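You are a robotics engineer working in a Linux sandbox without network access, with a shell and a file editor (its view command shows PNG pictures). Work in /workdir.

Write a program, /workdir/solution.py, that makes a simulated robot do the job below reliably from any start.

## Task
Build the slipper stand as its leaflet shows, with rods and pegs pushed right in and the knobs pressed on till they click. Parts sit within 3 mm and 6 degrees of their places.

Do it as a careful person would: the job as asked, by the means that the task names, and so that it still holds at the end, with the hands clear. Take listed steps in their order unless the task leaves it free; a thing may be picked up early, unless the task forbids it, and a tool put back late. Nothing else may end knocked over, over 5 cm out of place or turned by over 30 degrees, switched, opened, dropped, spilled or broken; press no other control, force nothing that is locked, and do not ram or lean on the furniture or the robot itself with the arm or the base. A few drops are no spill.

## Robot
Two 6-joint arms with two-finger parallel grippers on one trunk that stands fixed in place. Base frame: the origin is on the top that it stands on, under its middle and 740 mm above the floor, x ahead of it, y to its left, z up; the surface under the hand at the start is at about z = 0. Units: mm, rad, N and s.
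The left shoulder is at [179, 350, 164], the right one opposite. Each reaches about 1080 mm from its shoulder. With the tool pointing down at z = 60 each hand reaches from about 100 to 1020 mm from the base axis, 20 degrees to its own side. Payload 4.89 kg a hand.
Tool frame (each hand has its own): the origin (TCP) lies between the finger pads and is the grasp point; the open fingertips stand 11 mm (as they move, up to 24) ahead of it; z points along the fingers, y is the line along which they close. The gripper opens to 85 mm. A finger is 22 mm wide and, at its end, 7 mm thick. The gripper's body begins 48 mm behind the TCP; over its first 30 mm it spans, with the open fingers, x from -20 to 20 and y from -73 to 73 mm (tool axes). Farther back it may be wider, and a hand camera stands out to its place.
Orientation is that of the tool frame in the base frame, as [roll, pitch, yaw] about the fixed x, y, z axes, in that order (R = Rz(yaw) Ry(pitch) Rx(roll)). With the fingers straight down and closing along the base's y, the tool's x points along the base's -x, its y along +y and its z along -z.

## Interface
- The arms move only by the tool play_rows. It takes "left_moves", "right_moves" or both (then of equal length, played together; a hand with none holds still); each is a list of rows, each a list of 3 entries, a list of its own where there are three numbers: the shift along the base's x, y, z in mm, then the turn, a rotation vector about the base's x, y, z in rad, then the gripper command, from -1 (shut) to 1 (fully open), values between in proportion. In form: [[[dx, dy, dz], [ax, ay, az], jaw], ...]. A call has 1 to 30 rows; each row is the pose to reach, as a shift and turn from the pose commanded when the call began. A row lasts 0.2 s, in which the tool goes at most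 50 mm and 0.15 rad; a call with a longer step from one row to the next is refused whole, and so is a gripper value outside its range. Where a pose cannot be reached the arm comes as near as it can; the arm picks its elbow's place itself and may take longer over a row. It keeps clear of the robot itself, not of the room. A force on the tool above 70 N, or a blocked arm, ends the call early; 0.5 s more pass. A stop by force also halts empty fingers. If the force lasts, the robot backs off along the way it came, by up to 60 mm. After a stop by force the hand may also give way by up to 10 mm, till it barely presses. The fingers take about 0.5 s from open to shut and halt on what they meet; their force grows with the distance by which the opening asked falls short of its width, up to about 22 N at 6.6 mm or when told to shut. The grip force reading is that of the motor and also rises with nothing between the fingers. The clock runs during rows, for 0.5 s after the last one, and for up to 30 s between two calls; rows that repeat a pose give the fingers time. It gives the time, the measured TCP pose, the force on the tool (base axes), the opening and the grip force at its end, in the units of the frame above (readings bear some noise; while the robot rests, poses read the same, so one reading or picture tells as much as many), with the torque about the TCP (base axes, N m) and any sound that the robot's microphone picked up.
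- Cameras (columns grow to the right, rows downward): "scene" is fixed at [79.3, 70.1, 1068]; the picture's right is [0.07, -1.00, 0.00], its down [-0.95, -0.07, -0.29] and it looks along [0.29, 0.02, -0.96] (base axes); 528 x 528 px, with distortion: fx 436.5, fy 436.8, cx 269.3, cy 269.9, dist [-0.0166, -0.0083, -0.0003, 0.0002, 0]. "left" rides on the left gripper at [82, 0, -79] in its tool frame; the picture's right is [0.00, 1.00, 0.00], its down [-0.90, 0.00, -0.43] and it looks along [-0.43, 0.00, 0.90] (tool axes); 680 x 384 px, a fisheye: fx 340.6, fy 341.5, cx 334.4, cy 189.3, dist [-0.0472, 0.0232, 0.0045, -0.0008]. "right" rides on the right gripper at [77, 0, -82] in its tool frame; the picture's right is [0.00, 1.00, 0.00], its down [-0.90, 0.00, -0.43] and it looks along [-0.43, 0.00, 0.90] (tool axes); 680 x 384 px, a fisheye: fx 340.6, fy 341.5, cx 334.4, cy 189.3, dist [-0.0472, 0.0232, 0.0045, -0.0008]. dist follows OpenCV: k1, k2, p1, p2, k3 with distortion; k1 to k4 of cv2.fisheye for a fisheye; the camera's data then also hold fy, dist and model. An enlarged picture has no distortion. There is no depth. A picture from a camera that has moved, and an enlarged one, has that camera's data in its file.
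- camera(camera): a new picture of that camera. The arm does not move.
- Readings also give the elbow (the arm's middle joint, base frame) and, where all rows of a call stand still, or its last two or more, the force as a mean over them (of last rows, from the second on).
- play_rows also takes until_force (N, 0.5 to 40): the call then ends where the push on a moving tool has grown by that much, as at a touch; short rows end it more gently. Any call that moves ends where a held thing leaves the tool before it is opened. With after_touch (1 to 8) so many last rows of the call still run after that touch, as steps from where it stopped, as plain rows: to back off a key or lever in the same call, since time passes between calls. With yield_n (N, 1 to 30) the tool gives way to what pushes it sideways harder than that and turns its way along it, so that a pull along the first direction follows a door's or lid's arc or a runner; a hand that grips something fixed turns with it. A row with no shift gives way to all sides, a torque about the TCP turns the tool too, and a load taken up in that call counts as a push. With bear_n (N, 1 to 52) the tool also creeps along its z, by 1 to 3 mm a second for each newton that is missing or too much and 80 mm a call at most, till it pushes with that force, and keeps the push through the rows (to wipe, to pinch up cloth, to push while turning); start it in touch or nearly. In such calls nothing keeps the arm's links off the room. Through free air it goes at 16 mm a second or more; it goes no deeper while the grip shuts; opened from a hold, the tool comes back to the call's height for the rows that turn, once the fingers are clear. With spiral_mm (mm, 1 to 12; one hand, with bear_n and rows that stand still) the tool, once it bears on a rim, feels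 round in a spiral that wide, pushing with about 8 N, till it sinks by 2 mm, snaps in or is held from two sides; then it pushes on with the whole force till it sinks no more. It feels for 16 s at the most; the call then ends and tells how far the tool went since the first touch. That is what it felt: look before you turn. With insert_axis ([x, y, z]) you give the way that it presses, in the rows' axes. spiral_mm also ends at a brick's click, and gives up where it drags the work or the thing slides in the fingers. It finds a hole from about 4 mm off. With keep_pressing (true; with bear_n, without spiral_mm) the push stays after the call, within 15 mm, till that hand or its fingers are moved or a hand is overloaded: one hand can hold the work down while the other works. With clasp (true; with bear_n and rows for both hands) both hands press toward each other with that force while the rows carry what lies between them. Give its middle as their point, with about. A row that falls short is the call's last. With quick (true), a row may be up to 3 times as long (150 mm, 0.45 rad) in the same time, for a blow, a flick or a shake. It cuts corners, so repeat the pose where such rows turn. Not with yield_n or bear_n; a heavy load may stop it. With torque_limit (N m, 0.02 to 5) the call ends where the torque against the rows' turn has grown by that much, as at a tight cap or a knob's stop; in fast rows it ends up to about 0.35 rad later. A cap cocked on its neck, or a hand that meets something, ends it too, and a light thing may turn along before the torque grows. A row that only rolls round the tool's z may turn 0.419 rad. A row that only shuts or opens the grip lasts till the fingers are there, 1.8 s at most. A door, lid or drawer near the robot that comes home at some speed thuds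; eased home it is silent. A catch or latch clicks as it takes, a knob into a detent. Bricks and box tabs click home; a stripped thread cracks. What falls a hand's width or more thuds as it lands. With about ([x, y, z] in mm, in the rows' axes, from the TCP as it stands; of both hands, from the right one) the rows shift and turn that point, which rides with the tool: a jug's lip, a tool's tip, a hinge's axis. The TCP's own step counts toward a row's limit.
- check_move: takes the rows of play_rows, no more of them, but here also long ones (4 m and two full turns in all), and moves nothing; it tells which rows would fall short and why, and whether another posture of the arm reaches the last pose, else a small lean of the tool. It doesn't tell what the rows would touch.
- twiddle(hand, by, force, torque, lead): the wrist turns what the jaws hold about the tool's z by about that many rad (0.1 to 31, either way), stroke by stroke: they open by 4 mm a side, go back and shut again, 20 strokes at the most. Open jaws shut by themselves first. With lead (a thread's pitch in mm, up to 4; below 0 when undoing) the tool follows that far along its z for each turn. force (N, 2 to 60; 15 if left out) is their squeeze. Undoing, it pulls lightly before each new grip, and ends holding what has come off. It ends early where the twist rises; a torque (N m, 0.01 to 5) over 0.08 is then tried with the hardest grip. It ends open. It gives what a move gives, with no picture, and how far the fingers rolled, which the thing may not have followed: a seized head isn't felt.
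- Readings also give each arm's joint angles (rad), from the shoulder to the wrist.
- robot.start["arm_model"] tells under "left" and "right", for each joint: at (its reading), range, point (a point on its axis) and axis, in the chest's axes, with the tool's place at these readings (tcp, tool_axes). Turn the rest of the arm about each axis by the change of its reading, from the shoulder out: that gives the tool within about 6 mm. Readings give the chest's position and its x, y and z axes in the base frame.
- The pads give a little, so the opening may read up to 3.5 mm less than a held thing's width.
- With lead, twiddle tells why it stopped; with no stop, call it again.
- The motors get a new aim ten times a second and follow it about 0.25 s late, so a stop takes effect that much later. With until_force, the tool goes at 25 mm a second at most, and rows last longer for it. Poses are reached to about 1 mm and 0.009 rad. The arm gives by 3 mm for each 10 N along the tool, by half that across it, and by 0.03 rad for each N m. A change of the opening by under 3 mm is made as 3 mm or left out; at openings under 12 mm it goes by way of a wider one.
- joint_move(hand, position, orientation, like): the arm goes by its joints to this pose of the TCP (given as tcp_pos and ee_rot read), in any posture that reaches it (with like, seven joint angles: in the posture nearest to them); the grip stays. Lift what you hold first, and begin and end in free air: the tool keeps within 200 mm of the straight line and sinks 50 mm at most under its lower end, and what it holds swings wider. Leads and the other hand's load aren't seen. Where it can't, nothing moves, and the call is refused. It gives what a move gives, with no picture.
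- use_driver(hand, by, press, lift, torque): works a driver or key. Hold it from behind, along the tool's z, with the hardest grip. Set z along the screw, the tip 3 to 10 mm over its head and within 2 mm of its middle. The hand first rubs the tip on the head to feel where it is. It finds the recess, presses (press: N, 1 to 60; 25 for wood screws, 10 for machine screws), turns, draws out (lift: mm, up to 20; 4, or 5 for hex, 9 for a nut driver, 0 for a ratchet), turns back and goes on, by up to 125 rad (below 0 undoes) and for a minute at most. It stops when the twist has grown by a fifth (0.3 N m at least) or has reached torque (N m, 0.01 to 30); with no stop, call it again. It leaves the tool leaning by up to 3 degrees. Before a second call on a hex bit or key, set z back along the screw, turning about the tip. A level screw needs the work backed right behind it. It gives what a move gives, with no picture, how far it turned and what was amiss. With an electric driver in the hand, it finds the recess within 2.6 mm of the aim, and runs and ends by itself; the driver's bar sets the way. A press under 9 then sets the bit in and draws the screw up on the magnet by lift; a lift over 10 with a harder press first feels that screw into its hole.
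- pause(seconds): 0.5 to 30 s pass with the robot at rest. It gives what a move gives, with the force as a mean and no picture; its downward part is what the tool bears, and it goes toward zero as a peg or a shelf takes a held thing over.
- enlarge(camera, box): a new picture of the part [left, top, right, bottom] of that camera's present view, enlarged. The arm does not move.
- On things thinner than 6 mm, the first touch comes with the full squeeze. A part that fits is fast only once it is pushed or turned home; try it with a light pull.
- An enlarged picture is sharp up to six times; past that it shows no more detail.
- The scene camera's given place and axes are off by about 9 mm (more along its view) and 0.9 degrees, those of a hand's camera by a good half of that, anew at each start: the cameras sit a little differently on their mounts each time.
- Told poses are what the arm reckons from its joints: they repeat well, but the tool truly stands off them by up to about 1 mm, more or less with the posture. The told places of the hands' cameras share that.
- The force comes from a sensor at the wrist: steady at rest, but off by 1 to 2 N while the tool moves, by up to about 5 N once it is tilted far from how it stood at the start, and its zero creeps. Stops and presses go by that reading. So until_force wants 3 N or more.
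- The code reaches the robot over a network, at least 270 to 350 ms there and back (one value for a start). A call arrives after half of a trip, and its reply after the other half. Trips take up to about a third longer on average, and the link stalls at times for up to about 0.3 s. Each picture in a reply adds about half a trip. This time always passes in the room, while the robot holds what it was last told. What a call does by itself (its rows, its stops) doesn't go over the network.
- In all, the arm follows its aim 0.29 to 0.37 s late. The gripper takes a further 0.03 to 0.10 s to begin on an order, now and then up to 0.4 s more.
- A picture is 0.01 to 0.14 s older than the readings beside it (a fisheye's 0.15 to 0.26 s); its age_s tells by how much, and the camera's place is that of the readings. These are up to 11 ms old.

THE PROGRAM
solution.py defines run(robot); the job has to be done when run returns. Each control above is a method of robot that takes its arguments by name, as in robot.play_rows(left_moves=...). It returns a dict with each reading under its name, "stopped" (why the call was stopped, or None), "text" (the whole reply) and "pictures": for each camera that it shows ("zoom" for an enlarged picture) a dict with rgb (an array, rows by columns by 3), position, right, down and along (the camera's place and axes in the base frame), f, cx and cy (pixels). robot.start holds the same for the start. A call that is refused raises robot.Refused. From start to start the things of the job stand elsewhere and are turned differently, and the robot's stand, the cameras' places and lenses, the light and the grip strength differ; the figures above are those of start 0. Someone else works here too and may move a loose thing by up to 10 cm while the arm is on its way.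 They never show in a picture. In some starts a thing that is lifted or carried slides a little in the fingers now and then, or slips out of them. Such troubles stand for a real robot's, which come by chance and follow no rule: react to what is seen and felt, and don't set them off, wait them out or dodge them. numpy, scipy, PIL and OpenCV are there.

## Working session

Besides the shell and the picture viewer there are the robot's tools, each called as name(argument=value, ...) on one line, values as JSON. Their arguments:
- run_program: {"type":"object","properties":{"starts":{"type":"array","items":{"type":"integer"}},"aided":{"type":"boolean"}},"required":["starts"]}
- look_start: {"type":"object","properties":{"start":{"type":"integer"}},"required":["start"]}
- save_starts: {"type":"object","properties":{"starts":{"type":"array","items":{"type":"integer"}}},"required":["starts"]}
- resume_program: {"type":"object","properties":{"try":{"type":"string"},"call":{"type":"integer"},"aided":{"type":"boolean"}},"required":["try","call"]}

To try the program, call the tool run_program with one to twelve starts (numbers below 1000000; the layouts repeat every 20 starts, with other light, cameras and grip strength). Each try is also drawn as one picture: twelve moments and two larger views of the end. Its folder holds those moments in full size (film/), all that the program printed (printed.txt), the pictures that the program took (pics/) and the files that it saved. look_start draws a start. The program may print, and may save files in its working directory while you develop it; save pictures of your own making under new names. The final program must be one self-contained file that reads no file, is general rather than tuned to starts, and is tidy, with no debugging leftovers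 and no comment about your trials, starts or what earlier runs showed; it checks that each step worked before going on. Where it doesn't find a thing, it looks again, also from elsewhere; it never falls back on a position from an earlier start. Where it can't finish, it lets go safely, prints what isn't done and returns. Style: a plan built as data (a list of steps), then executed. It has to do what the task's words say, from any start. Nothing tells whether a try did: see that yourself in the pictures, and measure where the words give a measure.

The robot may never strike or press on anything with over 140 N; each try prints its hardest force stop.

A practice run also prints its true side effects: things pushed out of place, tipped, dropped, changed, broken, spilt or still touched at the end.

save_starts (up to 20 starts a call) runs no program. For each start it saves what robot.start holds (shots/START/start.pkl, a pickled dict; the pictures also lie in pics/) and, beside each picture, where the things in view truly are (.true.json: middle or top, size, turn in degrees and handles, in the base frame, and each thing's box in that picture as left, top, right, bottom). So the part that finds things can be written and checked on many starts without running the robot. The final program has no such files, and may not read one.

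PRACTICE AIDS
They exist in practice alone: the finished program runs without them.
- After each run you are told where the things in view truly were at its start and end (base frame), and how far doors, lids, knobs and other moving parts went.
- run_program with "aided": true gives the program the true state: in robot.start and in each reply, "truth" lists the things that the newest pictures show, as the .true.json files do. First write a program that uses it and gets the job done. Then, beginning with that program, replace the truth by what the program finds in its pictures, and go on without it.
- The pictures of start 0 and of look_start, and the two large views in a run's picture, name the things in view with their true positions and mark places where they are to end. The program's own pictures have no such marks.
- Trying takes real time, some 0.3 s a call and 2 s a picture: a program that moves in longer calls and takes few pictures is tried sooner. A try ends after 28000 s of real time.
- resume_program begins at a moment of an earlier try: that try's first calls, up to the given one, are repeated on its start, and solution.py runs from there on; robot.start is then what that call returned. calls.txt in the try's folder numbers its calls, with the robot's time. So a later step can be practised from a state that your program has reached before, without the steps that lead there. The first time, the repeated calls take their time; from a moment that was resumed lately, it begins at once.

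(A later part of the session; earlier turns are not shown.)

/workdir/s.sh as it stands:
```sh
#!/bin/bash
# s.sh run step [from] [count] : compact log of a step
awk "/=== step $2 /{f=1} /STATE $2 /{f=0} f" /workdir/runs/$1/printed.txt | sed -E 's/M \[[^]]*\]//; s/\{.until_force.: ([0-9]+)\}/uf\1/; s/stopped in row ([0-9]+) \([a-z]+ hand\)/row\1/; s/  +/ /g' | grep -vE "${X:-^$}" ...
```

View /workdir/runs/035_start14/film.png

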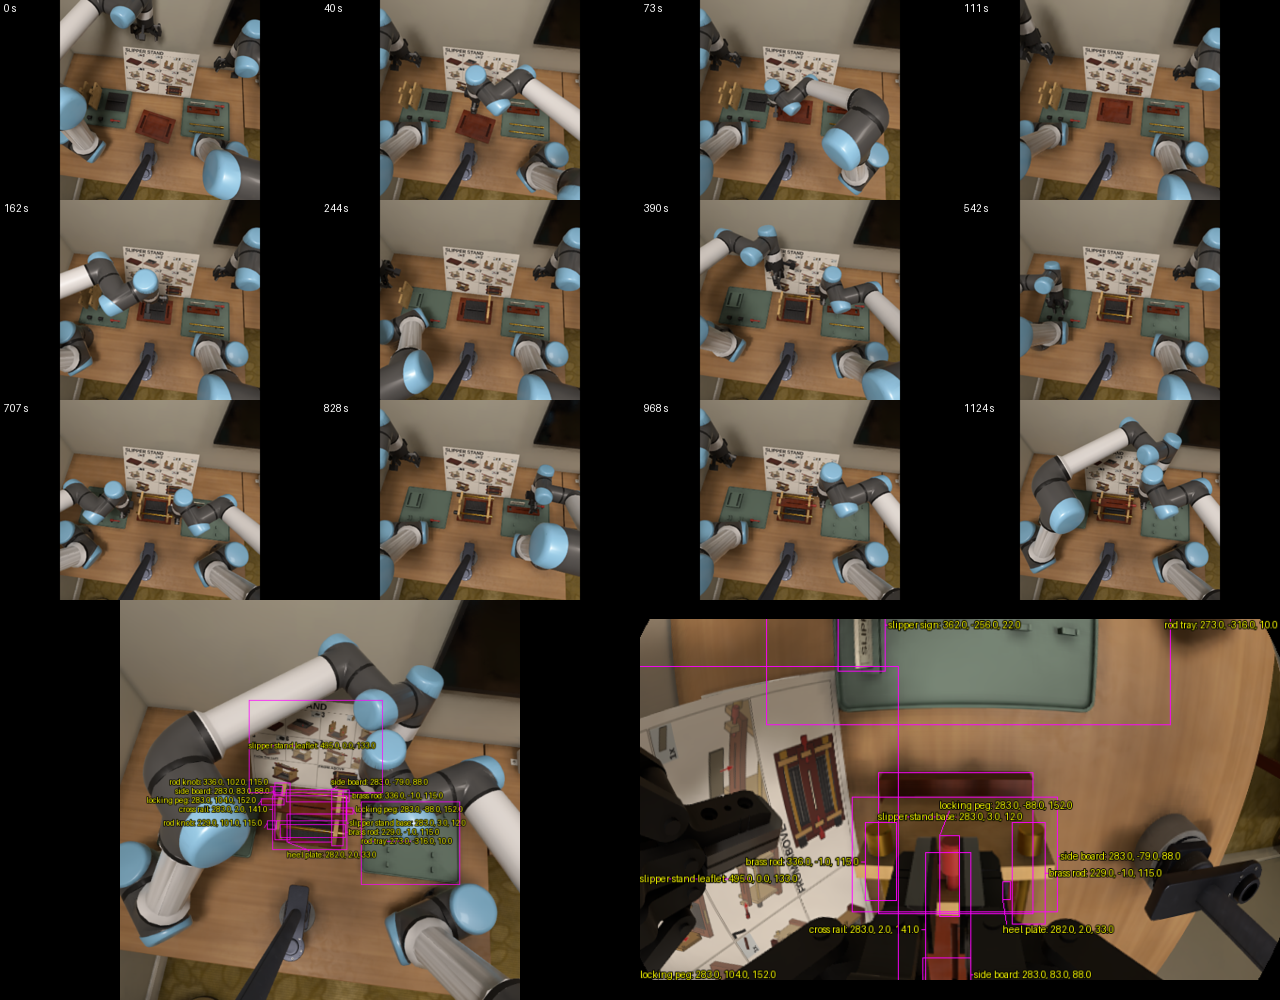

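```bash
cd /workdir; grep -nE "TROUBLE|===|STATE" runs/035_start14/printed.txt; ./s.sh 035_start14 9 1 70
```

```text
1:=== step 9 cross rail
43:TROUBLE the fingers do not get round the cross rail
47:=== step 9 cross rail
117:STATE 9 after call 530
118:=== step 10 right peg
223:TROUBLE the peg is not in its seat
224:=== step 10 right peg
243:STATE 10 after call 593
244:=== step 11 left peg
392:TROUBLE the peg is not in its seat
393:=== step 11 left peg
400:TROUBLE the left hand was stopped: out of reach
403:=== step 11 left peg
406:TROUBLE it found no way there; nothing moved
407:=== step 11 left peg
411:TROUBLE something is in the fingers' way
414:=== step 11 left peg
419:TROUBLE something is in the fingers' way
422:=== step 11 left peg
427:TROUBLE something is in the fingers' way
=== step 9 cross rail
 #486 r n9 [338.2, -316.1, 422.3] F [-0.8, 0.1, 0.2] w 85.2 stops so far: 1, the hardest at 70 N
found cross rail [(0.85, '(320.0 -296.0 13.0|y89.8 p0.0 r0.0)')]
 #488 r n4 [339.7, -296.0, 256.7] F [-0.3, 0.1, 0.8] w 85.2 stops so far: 1, the hardest at 70 N
 #490 r n6 [399.0, -259.5, 240.5] F [-1.1, 0.6, 0.5] w 85.2 stops so far: 1, the hardest at 70 N
 fit001 RAIL (320.8 -295.4 13.1|y-90.3 p-0.0 r-0.1) 0.25
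 fit002 RAIL~ (320.9 -295.4 13.1|y-90.3 p-0.1 r-0.1) 0.29
 fit003 RAIL~ (320.7 -295.5 13.2|y-90.3 p-0.1 r-0.1) 0.43
 fit004 RAIL (318.4 -295.3 11.3|y-90.0 p-0.4 r-11.4) 0.44
 fit005 RAIL~ (318.4 -295.3 11.4|y-90.1 p-0.4 r-11.5) 0.45
 fit006 RAIL~ (318.6 -295.4 11.3|y-90.0 p-0.2 r-11.5) 0.57
 fit007 RAIL (318.7 -295.5 10.1|y-89.9 p0.1 r-10.1) 0.36
 fit008 RAIL~ (318.7 -295.4 10.2|y-89.9 p0.2 r-10.1) 0.40
 fit009 RAIL~ (318.8 -295.5 10.2|y-90.0 p-0.1 r-10.1) 0.51
 fit010 RAIL (318.2 -295.4 11.8|y-90.0 p0.1 r-13.6) 0.45
 fit011 RAIL~ (318.1 -295.4 11.9|y-90.0 p-0.0 r-13.6) 0.48
 fit012 RAIL~ (318.2 -295.4 11.9|y-90.0 p0.1 r-13.7) 0.60
 fit013 RAIL (319.5 -295.5 14.2|y-90.0 p1.7 r-7.0) 0.31
 fit014 RAIL~ (319.8 -295.4 14.1|y-89.9 p1.3 r-7.1) 0.39
 fit015 RAIL~ (319.5 -295.5 14.2|y-90.0 p1.8 r-7.0) 0.61
 fit016 RAIL (323.1 -295.4 9.5|y-90.3 p0.5 r12.8) 0.09
 fit017 RAIL~ (322.9 -295.1 9.5|y-90.4 p-0.0 r12.8) 0.34
 fit018 RAIL~ (323.0 -295.3 9.4|y-90.6 p0.6 r12.8) 0.16
 fit019 RAIL (323.5 -295.4 9.8|y-90.0 p0.1 r8.5) 0.30
 fit020 RAIL~ (323.5 -295.4 9.8|y-89.9 p0.1 r8.5) 0.30
 fit021 RAIL~ (323.5 -295.5 9.8|y-90.0 p0.1 r8.5) 0.59
 fit022 RAIL (322.6 -295.5 10.6|y-89.8 p0.3 r11.5) 0.12
 fit023 RAIL~ (322.0 -295.5 10.6|y-89.8 p0.5 r11.4) 0.60
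 fit024 RAIL~ (322.9 -295.5 10.7|y-89.3 p0.6 r11.4) 0.18
 fit025 RAIL (325.8 -296.2 17.0|y-90.6 p6.8 r14.4) 0.29
 fit026 RAIL~ (325.8 -296.4 16.9|y-90.6 p7.1 r14.4) 0.27
 fit027 RAIL~ (325.9 -296.2 17.0|y-90.4 p6.6 r14.4) 0.55
 fit028 RAIL (317.6 -295.4 12.9|y-89.9 p0.3 r-19.7) 0.66
 fit029 RAIL~ (317.7 -295.3 12.7|y-89.9 p0.3 r-19.6) 0.98
 fit030 RAIL~ (317.3 -295.5 12.8|y-90.0 p0.5 r-19.7) 0.77
grip (0.0 0.0 22.3|y-0.0 p0.0 r180.0) 293
 #493 r n15 [339.6, -295.2, 76.3] F [-0.3, 0.4, 0.6] w 58.3 stops so far: 1, the hardest at 70 N
 fit031 RAIL (316.9 -295.5 13.0|y-90.0 p-0.0 r-19.6) 0.97
 #495 r n1 [335.4, -295.7, 64.3] F [1.0, 0.3, 5.9] w 59.5 stops so far: 1, the hardest at 70 N
 #496 r n7 uf5 [333.9, -295.5, 58.4] F [-0.7, 0.1, 3.5] w 59.5 stops so far: 1, the hardest at 70 N / row4: TOUCH
touched early [ 0.01 -0.73 -26.2 0. 0. 0. ]
cross rail: the fingers do not get round the cross rail
TROUBLE the fingers do not get round the cross rail
 #499 r n3 [333.4, -295.5, 58.7] F [-1.0, 0.2, 3.2] w 68.8 stops so far: 1, the hardest at 70 N
 #500 r n20 uf15 [332.9, -295.5, 175.9] F [-0.5, 0.2, 0.5] w 67.6 stops so far: 1, the hardest at 70 N
 #501 r n9 uf15 [332.7, -295.4, 228.9] F [-1.0, 0.3, 0.5] w 67.6 stops so far: 1, the hardest at 70 N
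=== step 9 cross rail
settle False [-0.51 0.09 -1.05]
 #503 r n18 [338.5, -315.6, 422.7] F [-0.6, 0.1, 0.5] w 67.6 stops so far: 1, the hardest at 70 N
found cross rail [(0.85, '(320.0 -294.0 13.0|y89.8 p0.0 r0.0)')]
 #505 r n4 [340.1, -294.4, 256.6] F [0.3, -0.2, -0.5] w 67.6 stops so far: 1, the hardest at 70 N
 #507 r n6 [398.8, -256.8, 240.7] F [-0.7, -0.3, 1.2] w 67.6 stops so far: 1, the hardest at 70 N
 fit032 RAIL (320.9 -295.5 10.8|y-90.1 p0.1 r-0.1) 0.27
 fit033 RAIL~ (320.4 -295.5 10.8|y-90.0 p0.1 r-0.0) 0.47
 fit034 RAIL~ (321.0 -295.6 10.7|y-90.1 p0.3 r-0.1) 0.49
 fit035 RAIL (319.9 -295.4 10.6|y-90.0 p-0.2 r-4.2) 0.45
 fit036 RAIL~ (319.8 -295.4 10.7|y-90.1 p-0.3 r-4.2) 0.45
 fit037 RAIL~ (320.0 -295.6 10.6|y-90.1 p-0.0 r-4.3) 0.52
 fit038 RAIL (320.9 -295.4 8.6|y-90.0 p-0.2 r-0.0) 0.42
 fit039 RAIL~ (320.8 -295.3 8.7|y-90.0 p-0.1 r-0.0) 0.42
 fit040 RAIL~ (320.9 -295.5 8.6|y-90.0 p0.0 r-0.0) 0.48
 fit041 RAIL (319.7 -295.5 10.9|y-90.0 p-0.1 r-5.2) 0.43
 fit042 RAIL~ (319.6 -295.4 11.0|y-90.1 p-0.3 r-5.1) 0.43
 fit043 RAIL~ (319.8 -295.6 10.9|y-90.1 p0.2 r-5.2) 0.50
 fit044 RAIL (318.8 -295.5 13.2|y-90.0 p0.3 r-9.6) 0.41
 fit045 RAIL~ (318.7 -295.4 13.2|y-90.0 p0.1 r-9.6) 0.39
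 fit046 RAIL~ (318.9 -295.7 13.1|y-90.0 p0.6 r-9.6) 0.57
 fit047 RAIL (322.9 -295.7 8.8|y-90.2 p1.1 r7.3) 0.19
 fit048 RAIL~ (322.3 -295.4 8.7|y-90.1 p0.4 r7.3) 0.52
 fit049 RAIL~ (323.0 -295.5 8.7|y-90.1 p1.0 r7.3) 0.58
```

```bash
cd /workdir; sed -n '100,430p' runs/035_start14/printed.txt | sed -E 's/M \[[^]]*\]//; s/\{.until_force.: ([0-9]+)\}/uf\1/; s/stopped in row ([0-9]+) \([a-z]+ hand\)/row\1/; s/  +/ /g; s/stops so far: 1, the hardest at 70 N//' | grep -vE '^ fit.*~' | cut -c1-140 | awk 'NR<=20 || NR>45'
```

```text
load (-37.0 -0.0 23.6|y-0.1 p-0.1 r180.0) 0.92
 #521 r n2 [284.2, -36.3, 199.8] F [-0.4, -0.5, -0.6] w 44.0 
load (-37.0 -0.1 23.7|y-0.0 p0.0 r179.9) 0.91
 #523 r n1 uf5 [284.1, -35.9, 196.3] F [0.1, -0.5, 0.2] w 44.0 
 #524 r n1 uf5 [283.3, -37.1, 193.2] F [0.3, -0.5, -0.3] w 44.0 
lined (0.5 -0.6 169.6|y-0.1 p0.1 r0.1) [ 0.46 -0.59 169.56]
 #525 r n7 uf5 [283.5, -36.4, 158.3] F [0.2, -0.2, 0.5] w 44.0  / row7: TOUCH
part (-0.2 -0.3 134.7|y-0.1 p0.1 r0.2) 0.7
 #526 r n3 [283.5, -36.4, 158.3] F [-0.1, -0.9, 0.3] w 58.0 
 #527 r n2 [283.6, -36.4, 218.6] F [-0.1, -0.4, 0.1] w 58.0 
settle False [-0.13 0.24 0.3 ]
 #529 r n14 [240.0, 0.1, 303.3] F [0.7, -1.5, -1.1] w 85.2 
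is cross rail (0.6 -0.3 -0.1|y0.0 p0.0 r-0.3) 0.88 True
STATE 9 after call 530
=== step 10 right peg
 #531 r n9 [337.8, -315.8, 422.8] F [-0.9, 0.1, -0.2] w 85.2 
found peg [(0.72, '(360.0 -398.5 22.3|y-89.6 p0.0 r0.0)')]
 #533 r n5 [362.3, -398.6, 254.5] F [0.7, -0.6, -0.2] w 85.2 
 #535 r n6 [423.3, -369.2, 243.2] F [-0.4, 0.0, 0.2] w 85.2 
 fit074 PEG (360.4 -396.3 23.2|y-90.5 p-0.0 r0.0) 0.83
 #559 r n3 [284.4, -158.2, 194.5] F [0.4, 0.5, 0.0] w 0.0 
 #560 r n5 uf5 [284.3, -158.1, 169.7] F [-0.1, -0.1, 0.8] w 0.0 
 #561 r n10 uf4 [284.2, -143.0, 169.4] F [0.3, 0.4, -0.8] w 0.0  / row8: TOUCH
prop (143.6 -0.0 169.4|y-0.0 p-0.2 r179.9)
 #562 r n3 [284.0, -153.4, 239.1] F [-0.1, 0.0, 0.1] w 0.0 
 #563 l n3 [282.8, 125.9, 230.9] F [-0.4, -0.9, -0.4] w 0.0 
settle False [-0.83 1.55 0.27]
 #565 l n15 [379.5, 332.9, 329.9] F [-0.7, -1.7, -0.3] w 0.0 
settle False [-0.24 -0.4 -0.33]
 #567 r n14 [239.7, 0.3, 302.9] F [0.7, -0.7, 0.4] w 85.2 
 fit083 PEG (284.6 -98.1 152.7|y-90.1 p0.4 r-0.0) 0.69
is right peg (8.7 0.3 -0.1|y-0.2 p0.4 r-0.0) 0.69 True
 #569 r n5 [248.4, -24.8, 303.2] F [0.2, -0.8, -0.5] w 85.2 
 fit085 BASE (283.8 0.7 -0.2|y-90.3 p-0.0 r0.0) 0.89
 fit087 PEG (284.3 -97.9 152.8|y-90.2 p0.1 r0.0) 0.84
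is right peg (8.6 1.0 0.0|y0.0 p0.1 r0.0) 0.84 True
 #571 r n7 [242.2, 15.9, 303.3] F [1.3, -0.9, -0.4] w 85.2 
 fit089 BASE (283.1 1.0 0.1|y-89.0 p-0.0 r0.0) 0.64
 fit091 PEG (284.7 -98.2 152.8|y-90.0 p0.4 r-0.0) 0.68
is right peg (8.8 0.2 0.0|y-0.2 p0.4 r-0.0) 0.68 True
 #573 r n7 [352.9, 0.8, 421.9] F [-0.7, 0.4, -0.1] w 85.2 
found peg [(0.58, '(278.1 -144.8 22.3|y-89.6 p0.0 r0.0)'), (0.36, '(429.6 -86.3 22.3|y100.8 p0.0 r0.0)'), (0.3, '(278.1 128.2 22.3|y-2.5 p0.
 #575 r n6 [316.8, -145.0, 250.4] F [0.3, -0.5, -0.3] w 85.2 
 #577 r n6 [372.3, -101.0, 228.5] F [-0.8, 0.0, 0.2] w 85.2 
 fit092 PEG (275.9 -137.4 22.0|y-89.5 p-0.0 r-0.0) 0.09
 fit095 PEG (275.3 -137.8 14.3|y-90.1 p0.3 r-0.0) 0.17
 fit098 PEG (275.3 -138.5 8.1|y-90.4 p-1.8 r0.0) 0.13
 fit101 PEG (276.4 -137.3 21.2|y-89.2 p-1.3 r-0.0) 0.11
 fit104 PEG (275.2 -136.9 32.6|y-89.1 p-0.3 r-0.0) 0.18
 fit107 PEG (280.9 -132.3 14.2|y-90.1 p12.8 r-0.1) 0.16
 fit110 PEG (280.8 -131.9 10.2|y-91.4 p12.0 r-0.4) 0.16
 fit113 PEG (280.2 -133.2 21.6|y-91.3 p12.3 r-0.4) 0.14
 fit116 PEG (280.3 -134.2 31.0|y-91.9 p13.1 r-0.6) 0.12
 fit119 PEG (280.3 -138.4 10.6|y-91.0 p-12.7 r0.3) 0.05
 fit122 PEG (276.8 -139.6 4.9|y-89.6 p-11.5 r0.0) 0.18
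 fit125 PEG (279.2 -136.8 21.5|y-92.0 p-11.4 r0.5) 0.11
 fit128 PEG (275.0 -133.3 33.4|y-88.9 p-10.9 r-0.2) 0.07
right peg: the peg is not in its seat
TROUBLE the peg is not in its seat
=== step 10 right peg
 #581 l n13 [283.3, 130.3, 185.4] F [-0.8, -1.2, 0.2] w 0.0 
 #582 l n5 uf5 [283.2, 130.6, 160.5] F [-0.4, -0.6, 0.2] w 0.0 
 #583 l n6 uf4 [283.5, 114.5, 160.8] F [-0.4, -0.3, -0.1] w 0.0 
prop (-111.1 -0.1 160.8|y179.9 p0.1 r179.9)
 #584 r n13 [284.5, -157.9, 194.2] F [0.6, -0.6, 0.4] w 0.0 
 #585 r n5 uf5 [284.2, -158.2, 169.4] F [0.6, 0.0, 0.5] w 0.0 
 #586 r n10 uf4 [284.1, -130.0, 169.1] F [-0.1, -0.5, 0.1] w 0.0 
prop (130.7 -0.5 169.1|y-0.2 p-0.0 r180.0)
 #587 r n3 [284.9, -140.3, 239.3] F [0.3, 0.0, 0.5] w 0.0 
 #588 l n3 [283.5, 124.5, 230.8] F [-0.6, -0.4, -0.2] w 0.0 
settle False [-0.1 0.06 0.17]
 #590 l n15 [379.5, 332.8, 329.9] F [-0.8, -1.2, 0.1] w 0.0 
settle False [ 0.27 0.02 -0.13]
 #592 r n14 [240.2, 0.1, 303.4] F [0.3, -0.6, -1.0] w 85.2 
 fit133 PEG (284.9 -90.9 152.5|y-90.3 p0.4 r-0.0) 0.61
is right peg (1.7 0.5 -0.3|y-0.4 p0.4 r-0.0) 0.61 True
STATE 10 after call 593
=== step 11 left peg
 #594 r n9 [379.7, -329.4, 330.1] F [0.0, 0.0, -0.6] w 85.2 
 #595 l n3 [338.9, 322.8, 422.5] F [-0.1, -0.9, -0.7] w 0.0 
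found peg [(0.71, '(189.0 233.0 22.3|y91.7 p0.0 r0.0)')]
 #597 l n5 [259.9, 235.7, 242.8] F [-0.1, -1.3, -0.1] w 0.0 
 #599 l n6 [309.6, 179.5, 212.1] F [0.6, -0.7, 0.1] w 0.0 
 fit134 PEG (189.1 233.7 20.6|y89.3 p-0.0 r0.0) 0.86
grip (6.5 -2.1 14.7|y0.0 p0.0 r-172.0) 223
 #603 l n16 [196.7, 243.2, 79.9] F [-0.3, -1.1, 0.5] w 26.7 
 fit137 PEG (188.6 232.8 20.7|y89.5 p0.1 r0.0) 0.87
 #605 l n1 [194.6, 242.3, 64.8] F [-0.5, -1.3, 0.3] w 26.7 
 #606 l n6 uf5 [190.1, 242.1, 34.7] F [-0.6, -0.8, 0.8] w 26.7 
 fit138 PEG (188.4 232.5 20.8|y89.5 p0.0 r0.0) 0.90
 #608 l n3 [189.8, 242.0, 34.9] F [-2.9, -0.9, 1.5] w 14.9 
width 14.9 force [-2.9 -0.9 1.5]
 #609 l n4 [190.0, 242.0, 75.3] F [-0.4, -0.8, -1.2] w 14.9 
width 14.9 force [-0.6 -0.7 -0.9] [ 0.12 -0.04 0. ] load (-6.5 0.0 14.3|y-0.0 p0.0 r172.0)
 #611 l n2 [201.6, 242.1, 154.0] F [-0.5, -0.8, -0.7] w 14.9 
 #612 l n7 [283.5, 157.2, 167.1] F [-0.2, -0.3, -0.2] w 14.9 
 #614 r n13 [284.1, -146.5, 194.0] F [0.5, 0.1, -0.3] w 0.0 
 #615 r n5 uf5 [284.2, -146.5, 169.4] F [-0.2, -0.3, 0.1] w 0.0 
 #616 r n6 uf4 [284.6, -130.2, 169.5] F [-0.2, -0.1, 0.5] w 0.0 
prop (130.9 0.1 169.5|y0.1 p0.1 r179.9)
 fit140 PEG (284.0 148.1 154.1|y90.0 p0.7 r-7.9) 0.91
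load (-7.4 0.9 13.0|y-0.2 p-0.8 r172.0) 0.91
 #618 l n2 [282.5, 136.9, 165.8] F [-0.8, -0.1, -0.4] w 14.9 
load (-7.3 1.0 12.9|y-0.3 p-0.7 r172.0) 0.91
 #620 l n1 uf5 [283.1, 131.7, 166.1] F [-0.3, -0.4, 0.2] w 14.9 
 #621 l n1 uf5 [283.5, 129.5, 165.9] F [-0.4, -0.3, -0.3] w 14.9 
lined (-118.8 0.6 152.9|y-180.0 p-0.1 r-8.2) [-88.82 0.62 152.85]
 #622 l n3 uf5 [283.1, 118.0, 165.5] F [-1.3, 0.6, 0.1] w 14.9 
part (-107.3 0.2 152.5|y-180.0 p-0.1 r-8.2) 17.3
 #623 l n3 [283.2, 118.0, 165.5] F [-0.1, -0.1, 0.0] w 27.3 
 #624 l n2 [283.0, 118.1, 225.1] F [-0.2, -0.9, -0.5] w 27.3 
 #625 l n3 [282.9, 162.4, 194.8] F [-0.2, -0.9, 0.3] w 0.0 
 #626 l n5 uf5 [283.0, 162.5, 169.5] F [-0.1, -0.9, -0.1] w 0.0 
 #627 l n10 uf4 [283.5, 149.1, 169.9] F [-0.3, -0.7, -0.6] w 0.0  / row7: TOUCH
prop (-145.6 -0.3 169.9|y-179.8 p0.2 r179.8)
 #628 l n3 [283.1, 158.8, 238.9] F [-0.2, -1.3, -1.0] w 0.0 
 #629 r n3 [284.6, -140.7, 239.4] F [0.1, -0.2, -0.5] w 0.0 
settle False [ 0.05 -0.45 -0.03]
 #631 r n15 [380.2, -330.4, 330.0] F [0.6, 0.0, 0.5] w 0.0 
settle False [-0.68 -0.3 -0.53]
 #633 l n14 [240.4, 3.5, 303.4] F [-0.4, -0.2, 0.3] w 85.2 
 fit144 PEG (284.1 101.9 152.7|y90.3 p0.4 r0.0) 0.76
is left peg (11.4 -0.3 -0.1|y0.2 p0.4 r0.0) 0.76 True
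 #635 l n5 [247.4, 28.4, 302.9] F [-0.9, -1.0, -0.4] w 85.2 
 fit146 BASE (283.5 1.0 -0.0|y-89.4 p0.0 r0.0) 0.72
 fit148 PEG (284.6 102.3 152.6|y90.2 p0.2 r0.0) 0.94
is left peg (11.4 -0.7 -0.2|y0.2 p0.2 r0.0) 0.94 True
 #637 l n7 [242.4, -11.5, 303.4] F [-0.1, 0.1, 0.1] w 85.2 
 fit151 PEG (283.9 101.4 153.3|y90.0 p0.1 r-0.0) 0.85
is left peg (10.9 0.0 0.5|y0.0 p0.1 r-0.0) 0.85 True
 #639 l n7 [353.0, 3.2, 422.5] F [0.1, -0.6, -0.4] w 85.2 
found peg [(0.71, '(279.4 149.0 22.3|y91.7 p0.0 r0.0)'), (0.52, '(276.4 -149.5 22.3|y87.1 p0.0 r0.0)'), (0.44, '(277.9 -71.5 22.3|y-85.0 p0.
 #641 l n6 [317.7, 151.6, 250.6] F [0.1, -1.1, 0.0] w 85.2 
 #643 l n6 [372.8, 107.8, 229.1] F [0.5, -1.0, 0.0] w 85.2 
 fit152 PEG (279.2 135.2 21.8|y93.5 p-0.0 r-0.0) 0.22
 fit155 PEG (278.3 134.9 14.1|y89.2 p1.9 r-0.0) 0.21
 fit158 PEG (277.9 135.7 5.5|y90.3 p-2.0 r0.0) 0.30
 fit161 PEG (281.0 135.0 19.0|y90.4 p-0.4 r0.0) 0.27
 fit164 PEG (279.0 135.4 27.9|y92.5 p-0.3 r0.0) 0.13
 fit167 PEG (277.7 134.7 14.7|y88.3 p13.0 r-0.8) 0.21
 fit170 PEG (278.1 157.9 7.1|y92.0 p13.7 r0.1) 0.07
 fit173 PEG (280.8 135.0 20.7|y91.5 p12.9 r-0.0) 0.17
 fit176 PEG (276.8 135.9 29.0|y94.6 p13.1 r0.7) 0.16
 fit179 PEG (277.7 135.6 9.5|y93.4 p-10.9 r-0.4) 0.20
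 fit182 PEG (277.5 135.6 6.8|y92.3 p-10.0 r-0.1) 0.25
 fit185 PEG (279.9 134.5 17.9|y90.8 p-12.5 r0.2) 0.14
 fit188 PEG (281.1 135.3 30.9|y91.6 p-11.0 r0.0) 0.28
 #645 l n6 [315.5, -146.9, 250.5] F [-0.2, -0.4, -0.3] w 85.2 
 #647 l n6 [371.4, -190.7, 228.7] F [0.4, -0.9, 0.0] w 85.2 
 fit191 PEG (276.8 -140.4 22.9|y87.9 p-0.0 r-0.0) 0.05
 fit194 PEG (274.0 -139.6 12.1|y89.0 p-1.2 r-0.0) 0.04
 fit197 PEG (280.6 -139.9 6.9|y86.7 p-0.3 r0.0) 0.17
 fit200 PEG (276.6 -140.4 22.5|y87.4 p-0.9 r-0.0) 0.05
 fit203 PEG (280.0 -141.7 32.0|y84.8 p0.4 r-0.0) 0.09
 fit206 PEG (277.0 -140.7 10.4|y89.1 p14.3 r0.5) 0.07
 fit209 PEG (279.0 -140.8 5.3|y87.8 p15.0 r0.2) 0.09
 fit212 PEG (278.0 -141.1 19.0|y86.4 p14.5 r-0.2) 0.00
 fit215 PEG (276.0 -141.9 32.8|y89.0 p11.7 r0.4) 0.14
 fit218 PEG (278.0 -140.5 17.8|y88.2 p-12.4 r-0.3) 0.12
 fit221 PEG (276.6 -140.4 12.9|y87.5 p-12.4 r-0.1) 0.07
 fit224 PEG (278.1 -140.4 24.4|y87.4 p-12.9 r-0.1) 0.19
 fit227 PEG (276.0 -141.6 31.2|y87.3 p-14.0 r-0.1) 0.05
left peg: the peg is not in its seat
TROUBLE the peg is not in its seat
=== step 11 left peg
 #651 r n13 [284.4, -146.9, 194.3] F [0.2, 0.3, 0.2] w 0.0 
 #652 r n5 uf5 [284.2, -146.4, 169.6] F [1.0, 0.2, 0.4] w 0.0 
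 #653 r n6 uf4 [283.9, -130.5, 169.5] F [0.2, -0.8, -0.7] w 0.0 
prop (131.0 -0.1 169.5|y-0.1 p-0.2 r180.0)
 #654 l n13 [364.9, -165.4, 227.1] F [0.6, -0.6, -0.2] w 0.0 left hand out of reach, approached as far as the arm can: row 1 (row 1: the arm
left peg: the left hand was stopped: out of reach
TROUBLE the left hand was stopped: out of reach
 #657 r n3 [283.8, -130.4, 169.4] F [-0.1, -0.7, -0.8] w 8.1 
 #658 r n11 uf15 [284.0, -130.7, 230.3] F [0.0, 0.0, -0.5] w 8.1 
=== step 11 left peg
settle False [ 0.03 -0.2 0.27]
left peg: it found no way there; nothing moved
TROUBLE it found no way there; nothing moved
=== step 11 left peg
 #661 r n2 [283.5, -146.5, 194.0] F [-1.6, 0.8, 0.4] w 0.0 
 #662 r n5 uf5 [283.6, -146.2, 182.5] F [0.5, -0.3, -0.5] w 0.0 right hand out of reach, approached as far as the arm can: row 5 (row 5: the
left peg: something is in the fingers' way
TROUBLE something is in the fingers' way
 #665 r n3 [283.6, -146.1, 182.5] F [0.6, -0.4, -0.4] w 8.1 
 #666 r n8 uf15 [283.3, -146.3, 230.1] F [-0.1, -0.3, 0.0] w 8.1 
=== step 11 left peg
settle False [-0.67 0.2 0.1 ]
 #668 r n2 [283.2, -146.2, 194.0] F [-1.0, 0.6, 0.9] w 0.0 
 #669 r n5 uf5 [284.1, -146.1, 177.3] F [-0.6, 0.0, 0.5] w 0.0 right hand out of reach, approached as far as the arm can: row 5 (row 5: the 
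left peg: something is in the fingers' way
TROUBLE something is in the fingers' way
 #672 r n3 [284.1, -146.1, 177.4] F [-1.3, 0.5, -0.1] w 8.1 
 #673 r n9 uf15 [284.2, -146.1, 229.3] F [-2.3, 0.2, -1.3] w 8.1 
=== step 11 left peg
settle False [ 0.23 0.4 -0.6 ]
 #675 r n2 [283.9, -146.2, 194.3] F [-1.6, 0.0, 0.8] w 0.0 
 #676 r n5 uf5 [283.9, -146.1, 177.9] F [-0.1, -0.1, 0.0] w 0.0 right hand out of reach, approached as far as the arm can: row 5 (row 5: the
left peg: something is in the fingers' way
TROUBLE something is in the fingers' way
 #679 r n3 [283.9, -146.1, 178.0] F [0.0, -0.1, 0.1] w 8.1 
 #680 r n9 uf15 [283.7, -146.4, 230.1] F [-0.6, -0.2, -0.6] w 8.1 
 
```

```bash
cd /workdir; cat src/e_hand.py; cat src/a_geom.py; cat ed.py
```

```text
# ---------------------------------------------------------------- the hands

FINGERS_DOWN = np.diag([-1.0, 1.0, -1.0, 1.0])
CAMERA_AT = np.array([77.0, 0.0, -81.0])
CAMERA_PITCH = 25.5
FULL_OPEN = 85.0


class Trouble(Exception):
    """Something did not go as planned."""


class Moved(Trouble):
    """The stand is no longer where it was."""


def tool(x=0.0, y=0.0, z=0.0, yaw=0.0, tilt=0.0, roll=0.0):
    """A tool frame with the fingers down and the camera looking toward `yaw`."""
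    return frame(x, y, z, yaw, tilt, roll) @ FINGERS_DOWN


def tool_yaw(T):
    return heading(frame(yaw=-90) @ T[:, [1, 0, 2, 3]])


def fingertip(width):
    """How far the fingertips stand ahead of the TCP at this opening."""
    return 57.15 * np.sqrt(1 - (width / 114.3 - 0.087) ** 2) - 33.3


def gripper_shape(width):
    shape, tip = Shape().solid((-40, -75, -200), (22, 75, -46)), fingertip(width)
    for side in (-1, 1):
        inner, outer = sorted([side * (width / 2 - 0.5), side * (width / 2 + 15)])
        shape.solid((-12, inner, -48), (12, outer, tip + 1.5))
        inner, outer = sorted([side * max(width / 2 - 8, 4), side * 75])
        shape.solid((-20, inner, -48), (20, outer, tip - 36))
    return shape


HULL = np.array([point for x, y, z in (((-20, 20), (-73, -25, 25, 73), (-48, -78)),
                                       ((-40, 40), (-45, 0, 45), (-90, -150)),
                                       ((60, 100), (-25, 25), (-55, -100))) for point in itertools.product(x, y, z)])


class Hand:
    """One arm. Its frames are in the world: what the arm tells, with its calibrated errors removed."""

    def __init__(self, robot, side):
        self.robot, self.side = robot, side
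        self.sign = 1 if side == "left" else -1
        self.axis = np.array(robot.start["arm_model"][side]["point"][0][:2])
        self.mount_error, self.shift_error, self.lean_error = np.eye(4), np.zeros(3), np.zeros(3)
        self.snapped = False
        self.read(robot.start)
        self.aim, self.aim_known, self.opening = self.told, True, FULL_OPEN
        self.lens = View(robot.start["pictures"][side])
        self.mount = inv(self.told) @ self.lens.pose
        self.load = self.hold = self.taken_at = None
        self.idle = self.force

    def read(self, reply):
        def own(name):
            return np.array(reply[f"{self.side}_{name}"], float)
        self.told = frame(*own("tcp_pos"), *np.degrees(own("ee_rot")[::-1]))
        self.force, self.torque = own("contact_force"), own("ft_torque")
        self.width, self.joints = float(own("gripper_width")), own("joint angles")
        self.snapped |= any("snap" in line for line in reply.get("text", "").splitlines() if "heard" in line)

    def to_world(self, told):
        T = shifted(told, self.shift_error)
        T[:3, :3] = Rotation.from_rotvec(self.lean_error).as_matrix() @ T[:3, :3]
        return T

    def to_told(self, world):
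        T = shifted(world, -self.shift_error)
        T[:3, :3] = Rotation.from_rotvec(-self.lean_error).as_matrix() @ T[:3, :3]
        return T

    @property
    def pose(self):
        return self.to_world(self.told)

    @property
    def goal(self):
        return self.to_world(self.aim)

    @property
    def holds(self):
        """Whether the fingers are as far apart as the part that they took is wide."""
        return abs(self.width - self.hold.width) < 3

    def wrist_turn(self, pose):
        """Where the last joint stands at this pose, in degrees, counted the way that yaw is."""
        x, y = pose[:2, 3] - 142 * pose[:2, 2] - self.axis
        pan = np.arctan2(y, x) + self.sign * np.arcsin(min(1.0, 133 / np.hypot(x, y)))
        return wrap(tool_yaw(pose) - np.degrees(pan))

    def line(self, start, end, step=45.0):
        """Frames along a straight move that turns the way in which the wrist has room."""
        turn = wrap(tool_yaw(end) - tool_yaw(start))
        turn += 360 * round((self.wrist_turn(end) - self.wrist_turn(start) - turn) / 360)
        rest = Rotation.from_matrix((inv(start) @ frame(yaw=-turn) @ end)[:3, :3]).as_rotvec()
        shift = end[:3, 3] - start[:3, 3]
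        count = int(max(1, np.ceil(norm(shift) / step), np.ceil((abs(np.radians(turn)) + norm(rest)) / 0.14)))
        path = []
        for k in np.arange(1, count + 1) / count:
            T = frame(yaw=k * turn) @ start @ twist(np.r_[0, 0, 0, k * rest])
            T[:3, 3] = start[:3, 3] + k * shift
            path.append(T)
        return path

    def rows(self, path):
        jaw = float(np.clip(2 * self.opening / FULL_OPEN - 1, -1, 1))
        told = [self.to_told(T) for T in path]
        return [[(T[:3, 3] - self.aim[:3, 3]).tolist(),
                 Rotation.from_matrix(T[:3, :3] @ self.aim[:3, :3].T).as_rotvec().tolist(), jaw] for T in told]

    def play(self, path, **options):
        """Run along the frames. Returns why the hand stopped short, or None."""
        for first in range(0, len(path), 20):
            part, start = path[first:first + 20], self.aim
            reply = self.robot.play_rows(**{f"{self.side}_moves": self.rows(part)}, **options)
            self.read(reply)
            self.aim = self.to_told(part[-1])
            short = reply["stopped"] or ("out of reach" if "out of reach" in reply["text"] else None)
            self.aim_known &= not short and "bear_n" not in options
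            if short and "until_force" in options:
                way = unit(self.aim[:3, 3] - start[:3, 3])
                self.aim = shifted(self.aim, way * (way @ (self.told[:3, 3] - self.aim[:3, 3])))
            elif short or "bear_n" in options:
                self.aim = self.told
            if short:
                return short
        return None

    def settle(self):
        """After a stop the commanded pose is in doubt. A move by the joints, on the spot, sets it anew."""
        if not self.aim_known or norm((self.told - self.aim)[:3, 3]) > 2:
            log("settle", self.aim_known, (self.told - self.aim)[:3, 3])
            self.aim, self.aim_known = self.told, True
            self.read(self.robot.joint_move(
                hand=self.side, position=self.aim[:3, 3].tolist(), like=self.joints.tolist(),
                orientation=Rotation.from_matrix(self.aim[:3, :3]).as_euler("xyz").tolist()))

    def move(self, *goals, step=45.0, **options):
        """Go by straight lines on which nothing is expected to be in the way."""
        path = [self.goal]
        for goal in goals:
            path += self.line(path[-1], goal, step)
        short = self.play(path[1:], **options)
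        if short:
            raise Trouble(f"the {self.side} hand was stopped: {short}")

    def feel(self, shift, force, step=3.0):
        """Move by `shift` until the push has grown by `force`. Returns whether it met something."""
        return bool(self.play(self.line(self.goal, shifted(self.goal, shift), step), until_force=force))

    def turn_to(self, goal, point, axis):
        """Take up a frame exactly. The arm ignores small turns, so it first rolls a little about an axis."""
        about = frame(*apply(goal, point))
        self.move(about @ twist(np.r_[0, 0, 0, 0.026 * axis]) @ inv(about) @ goal, goal)

    def placing(self, pose, rolls):
        """The tool's frame that has the held part at this pose. A part that rolls is turned till the fingers are upright."""
        down = inv(self.load)[:3, 2]
        return pose @ frame(roll=-np.degrees(np.arctan2(down[1], -down[2])) * rolls) @ inv(self.load)

    def home_in(self, goal, point):
        """Without turning, bring a point of the tool's frame to where the goal would have it."""
        return self.feel(apply(goal, point) - apply(self.pose, point), 5, 5)

    def set_opening(self, opening):
        self.opening = opening
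        self.play([self.goal] * 3)

    def rest(self, seconds=0.5):
        self.read(self.robot.pause(seconds=seconds))

    def reaches(self, *goals):
        path = [self.goal]
        for goal in goals:
            path += self.line(path[-1], goal, 400)
        return "every row is in reach" in self.robot.check_move(
            **{f"{self.side}_moves": self.rows(path[1:][::-1][::len(path) // 30 + 1][::-1])})["text"]

    def camera_at(self, told):
        return self.to_world(told) @ self.mount @ self.mount_error

    def snap(self, points):
        """An enlarged picture of the part of the camera's view that holds these points."""
        self.lens.pose = self.camera_at(self.told)
        uv, size = self.lens.project(points), np.array(self.lens.rgb.shape[1::-1])
        low, high = (uv.min(0) - 8).clip(0, size - 40), (uv.max(0) + 8).clip(40, size)
        box = [int(v) for v in np.r_[low, np.maximum(high, low + 40)]]
        view = View(self.robot.enlarge(camera=self.side, box=box)["pictures"]["zoom"])
        self.told = view.tcp = view.pose @ inv(self.mount)
        view.pose = self.camera_at(self.told)
        view.blockers.append((gripper_shape(self.width), self.pose))
        return view


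def vantage(target, distance, yaw, tilt=0.0, above=10.0):
    """The tool frame from which the camera sees a point `above` degrees above its axis."""
    T = tool(yaw=yaw, tilt=tilt)
    angle = np.radians(CAMERA_PITCH - above)
    sight = CAMERA_AT + distance * np.array([-np.sin(angle), 0, np.cos(angle)])
    return shifted(T, np.array(target, float) - T[:3, :3] @ sight)


import itertools
from dataclasses import dataclass
from typing import Callable

import cv2
import numpy as np
from scipy.optimize import least_squares
from scipy.spatial.transform import Rotation

# ---------------------------------------------------------------- frames (mm, 4x4 matrices)


def frame(x=0.0, y=0.0, z=0.0, yaw=0.0, pitch=0.0, roll=0.0):
    """A frame from its origin and its turns about z, y and x in degrees."""
    T = np.eye(4)
    T[:3, :3] = Rotation.from_euler("ZYX", [yaw, pitch, roll], degrees=True).as_matrix()
    T[:3, 3] = x, y, z
    return T


def twist(d):
    """A frame from a shift and a rotation vector."""
    T = np.eye(4)
    T[:3, :3] = Rotation.from_rotvec(d[3:6]).as_matrix()
    T[:3, 3] = d[:3]
    return T


def untwist(T):
    return np.r_[T[:3, 3], Rotation.from_matrix(T[:3, :3]).as_rotvec()]


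def shifted(T, d):
    T = T.copy()
    T[:3, 3] += d
    return T


def apply(T, points):
    return np.asarray(points, float) @ T[:3, :3].T + T[:3, 3]


def heading(T):
    return np.degrees(np.arctan2(T[1, 0], T[0, 0]))


def wrap(angle, period=360.0):
    return (angle + period / 2) % period - period / 2


def unit(v):
    return v / (np.linalg.norm(v, axis=-1, keepdims=True) + 1e-12)


inv = np.linalg.inv
norm = np.linalg.norm
UP = np.array([0.0, 0.0, 1.0])

def edit(path,*pairs):
    s=open(path).read()
    for old,new in zip(pairs[::2],pairs[1::2]):
        assert s.count(old)>=1,(path,old[:80])
        s=s.replace(old,new,1)
    open(path,'w').write(s)
def between(path,a,b,new):
    s=open(path).read(); i=s.index(a); j=s.index(b,i); open(path,'w').write(s[:i]+new+s[j:])
J='/workdir/src/f_job.py'; H='/workdir/src/e_hand.py'; P='/workdir/src/d_parts.py'; C='/workdir/src/c_fit.py'
```

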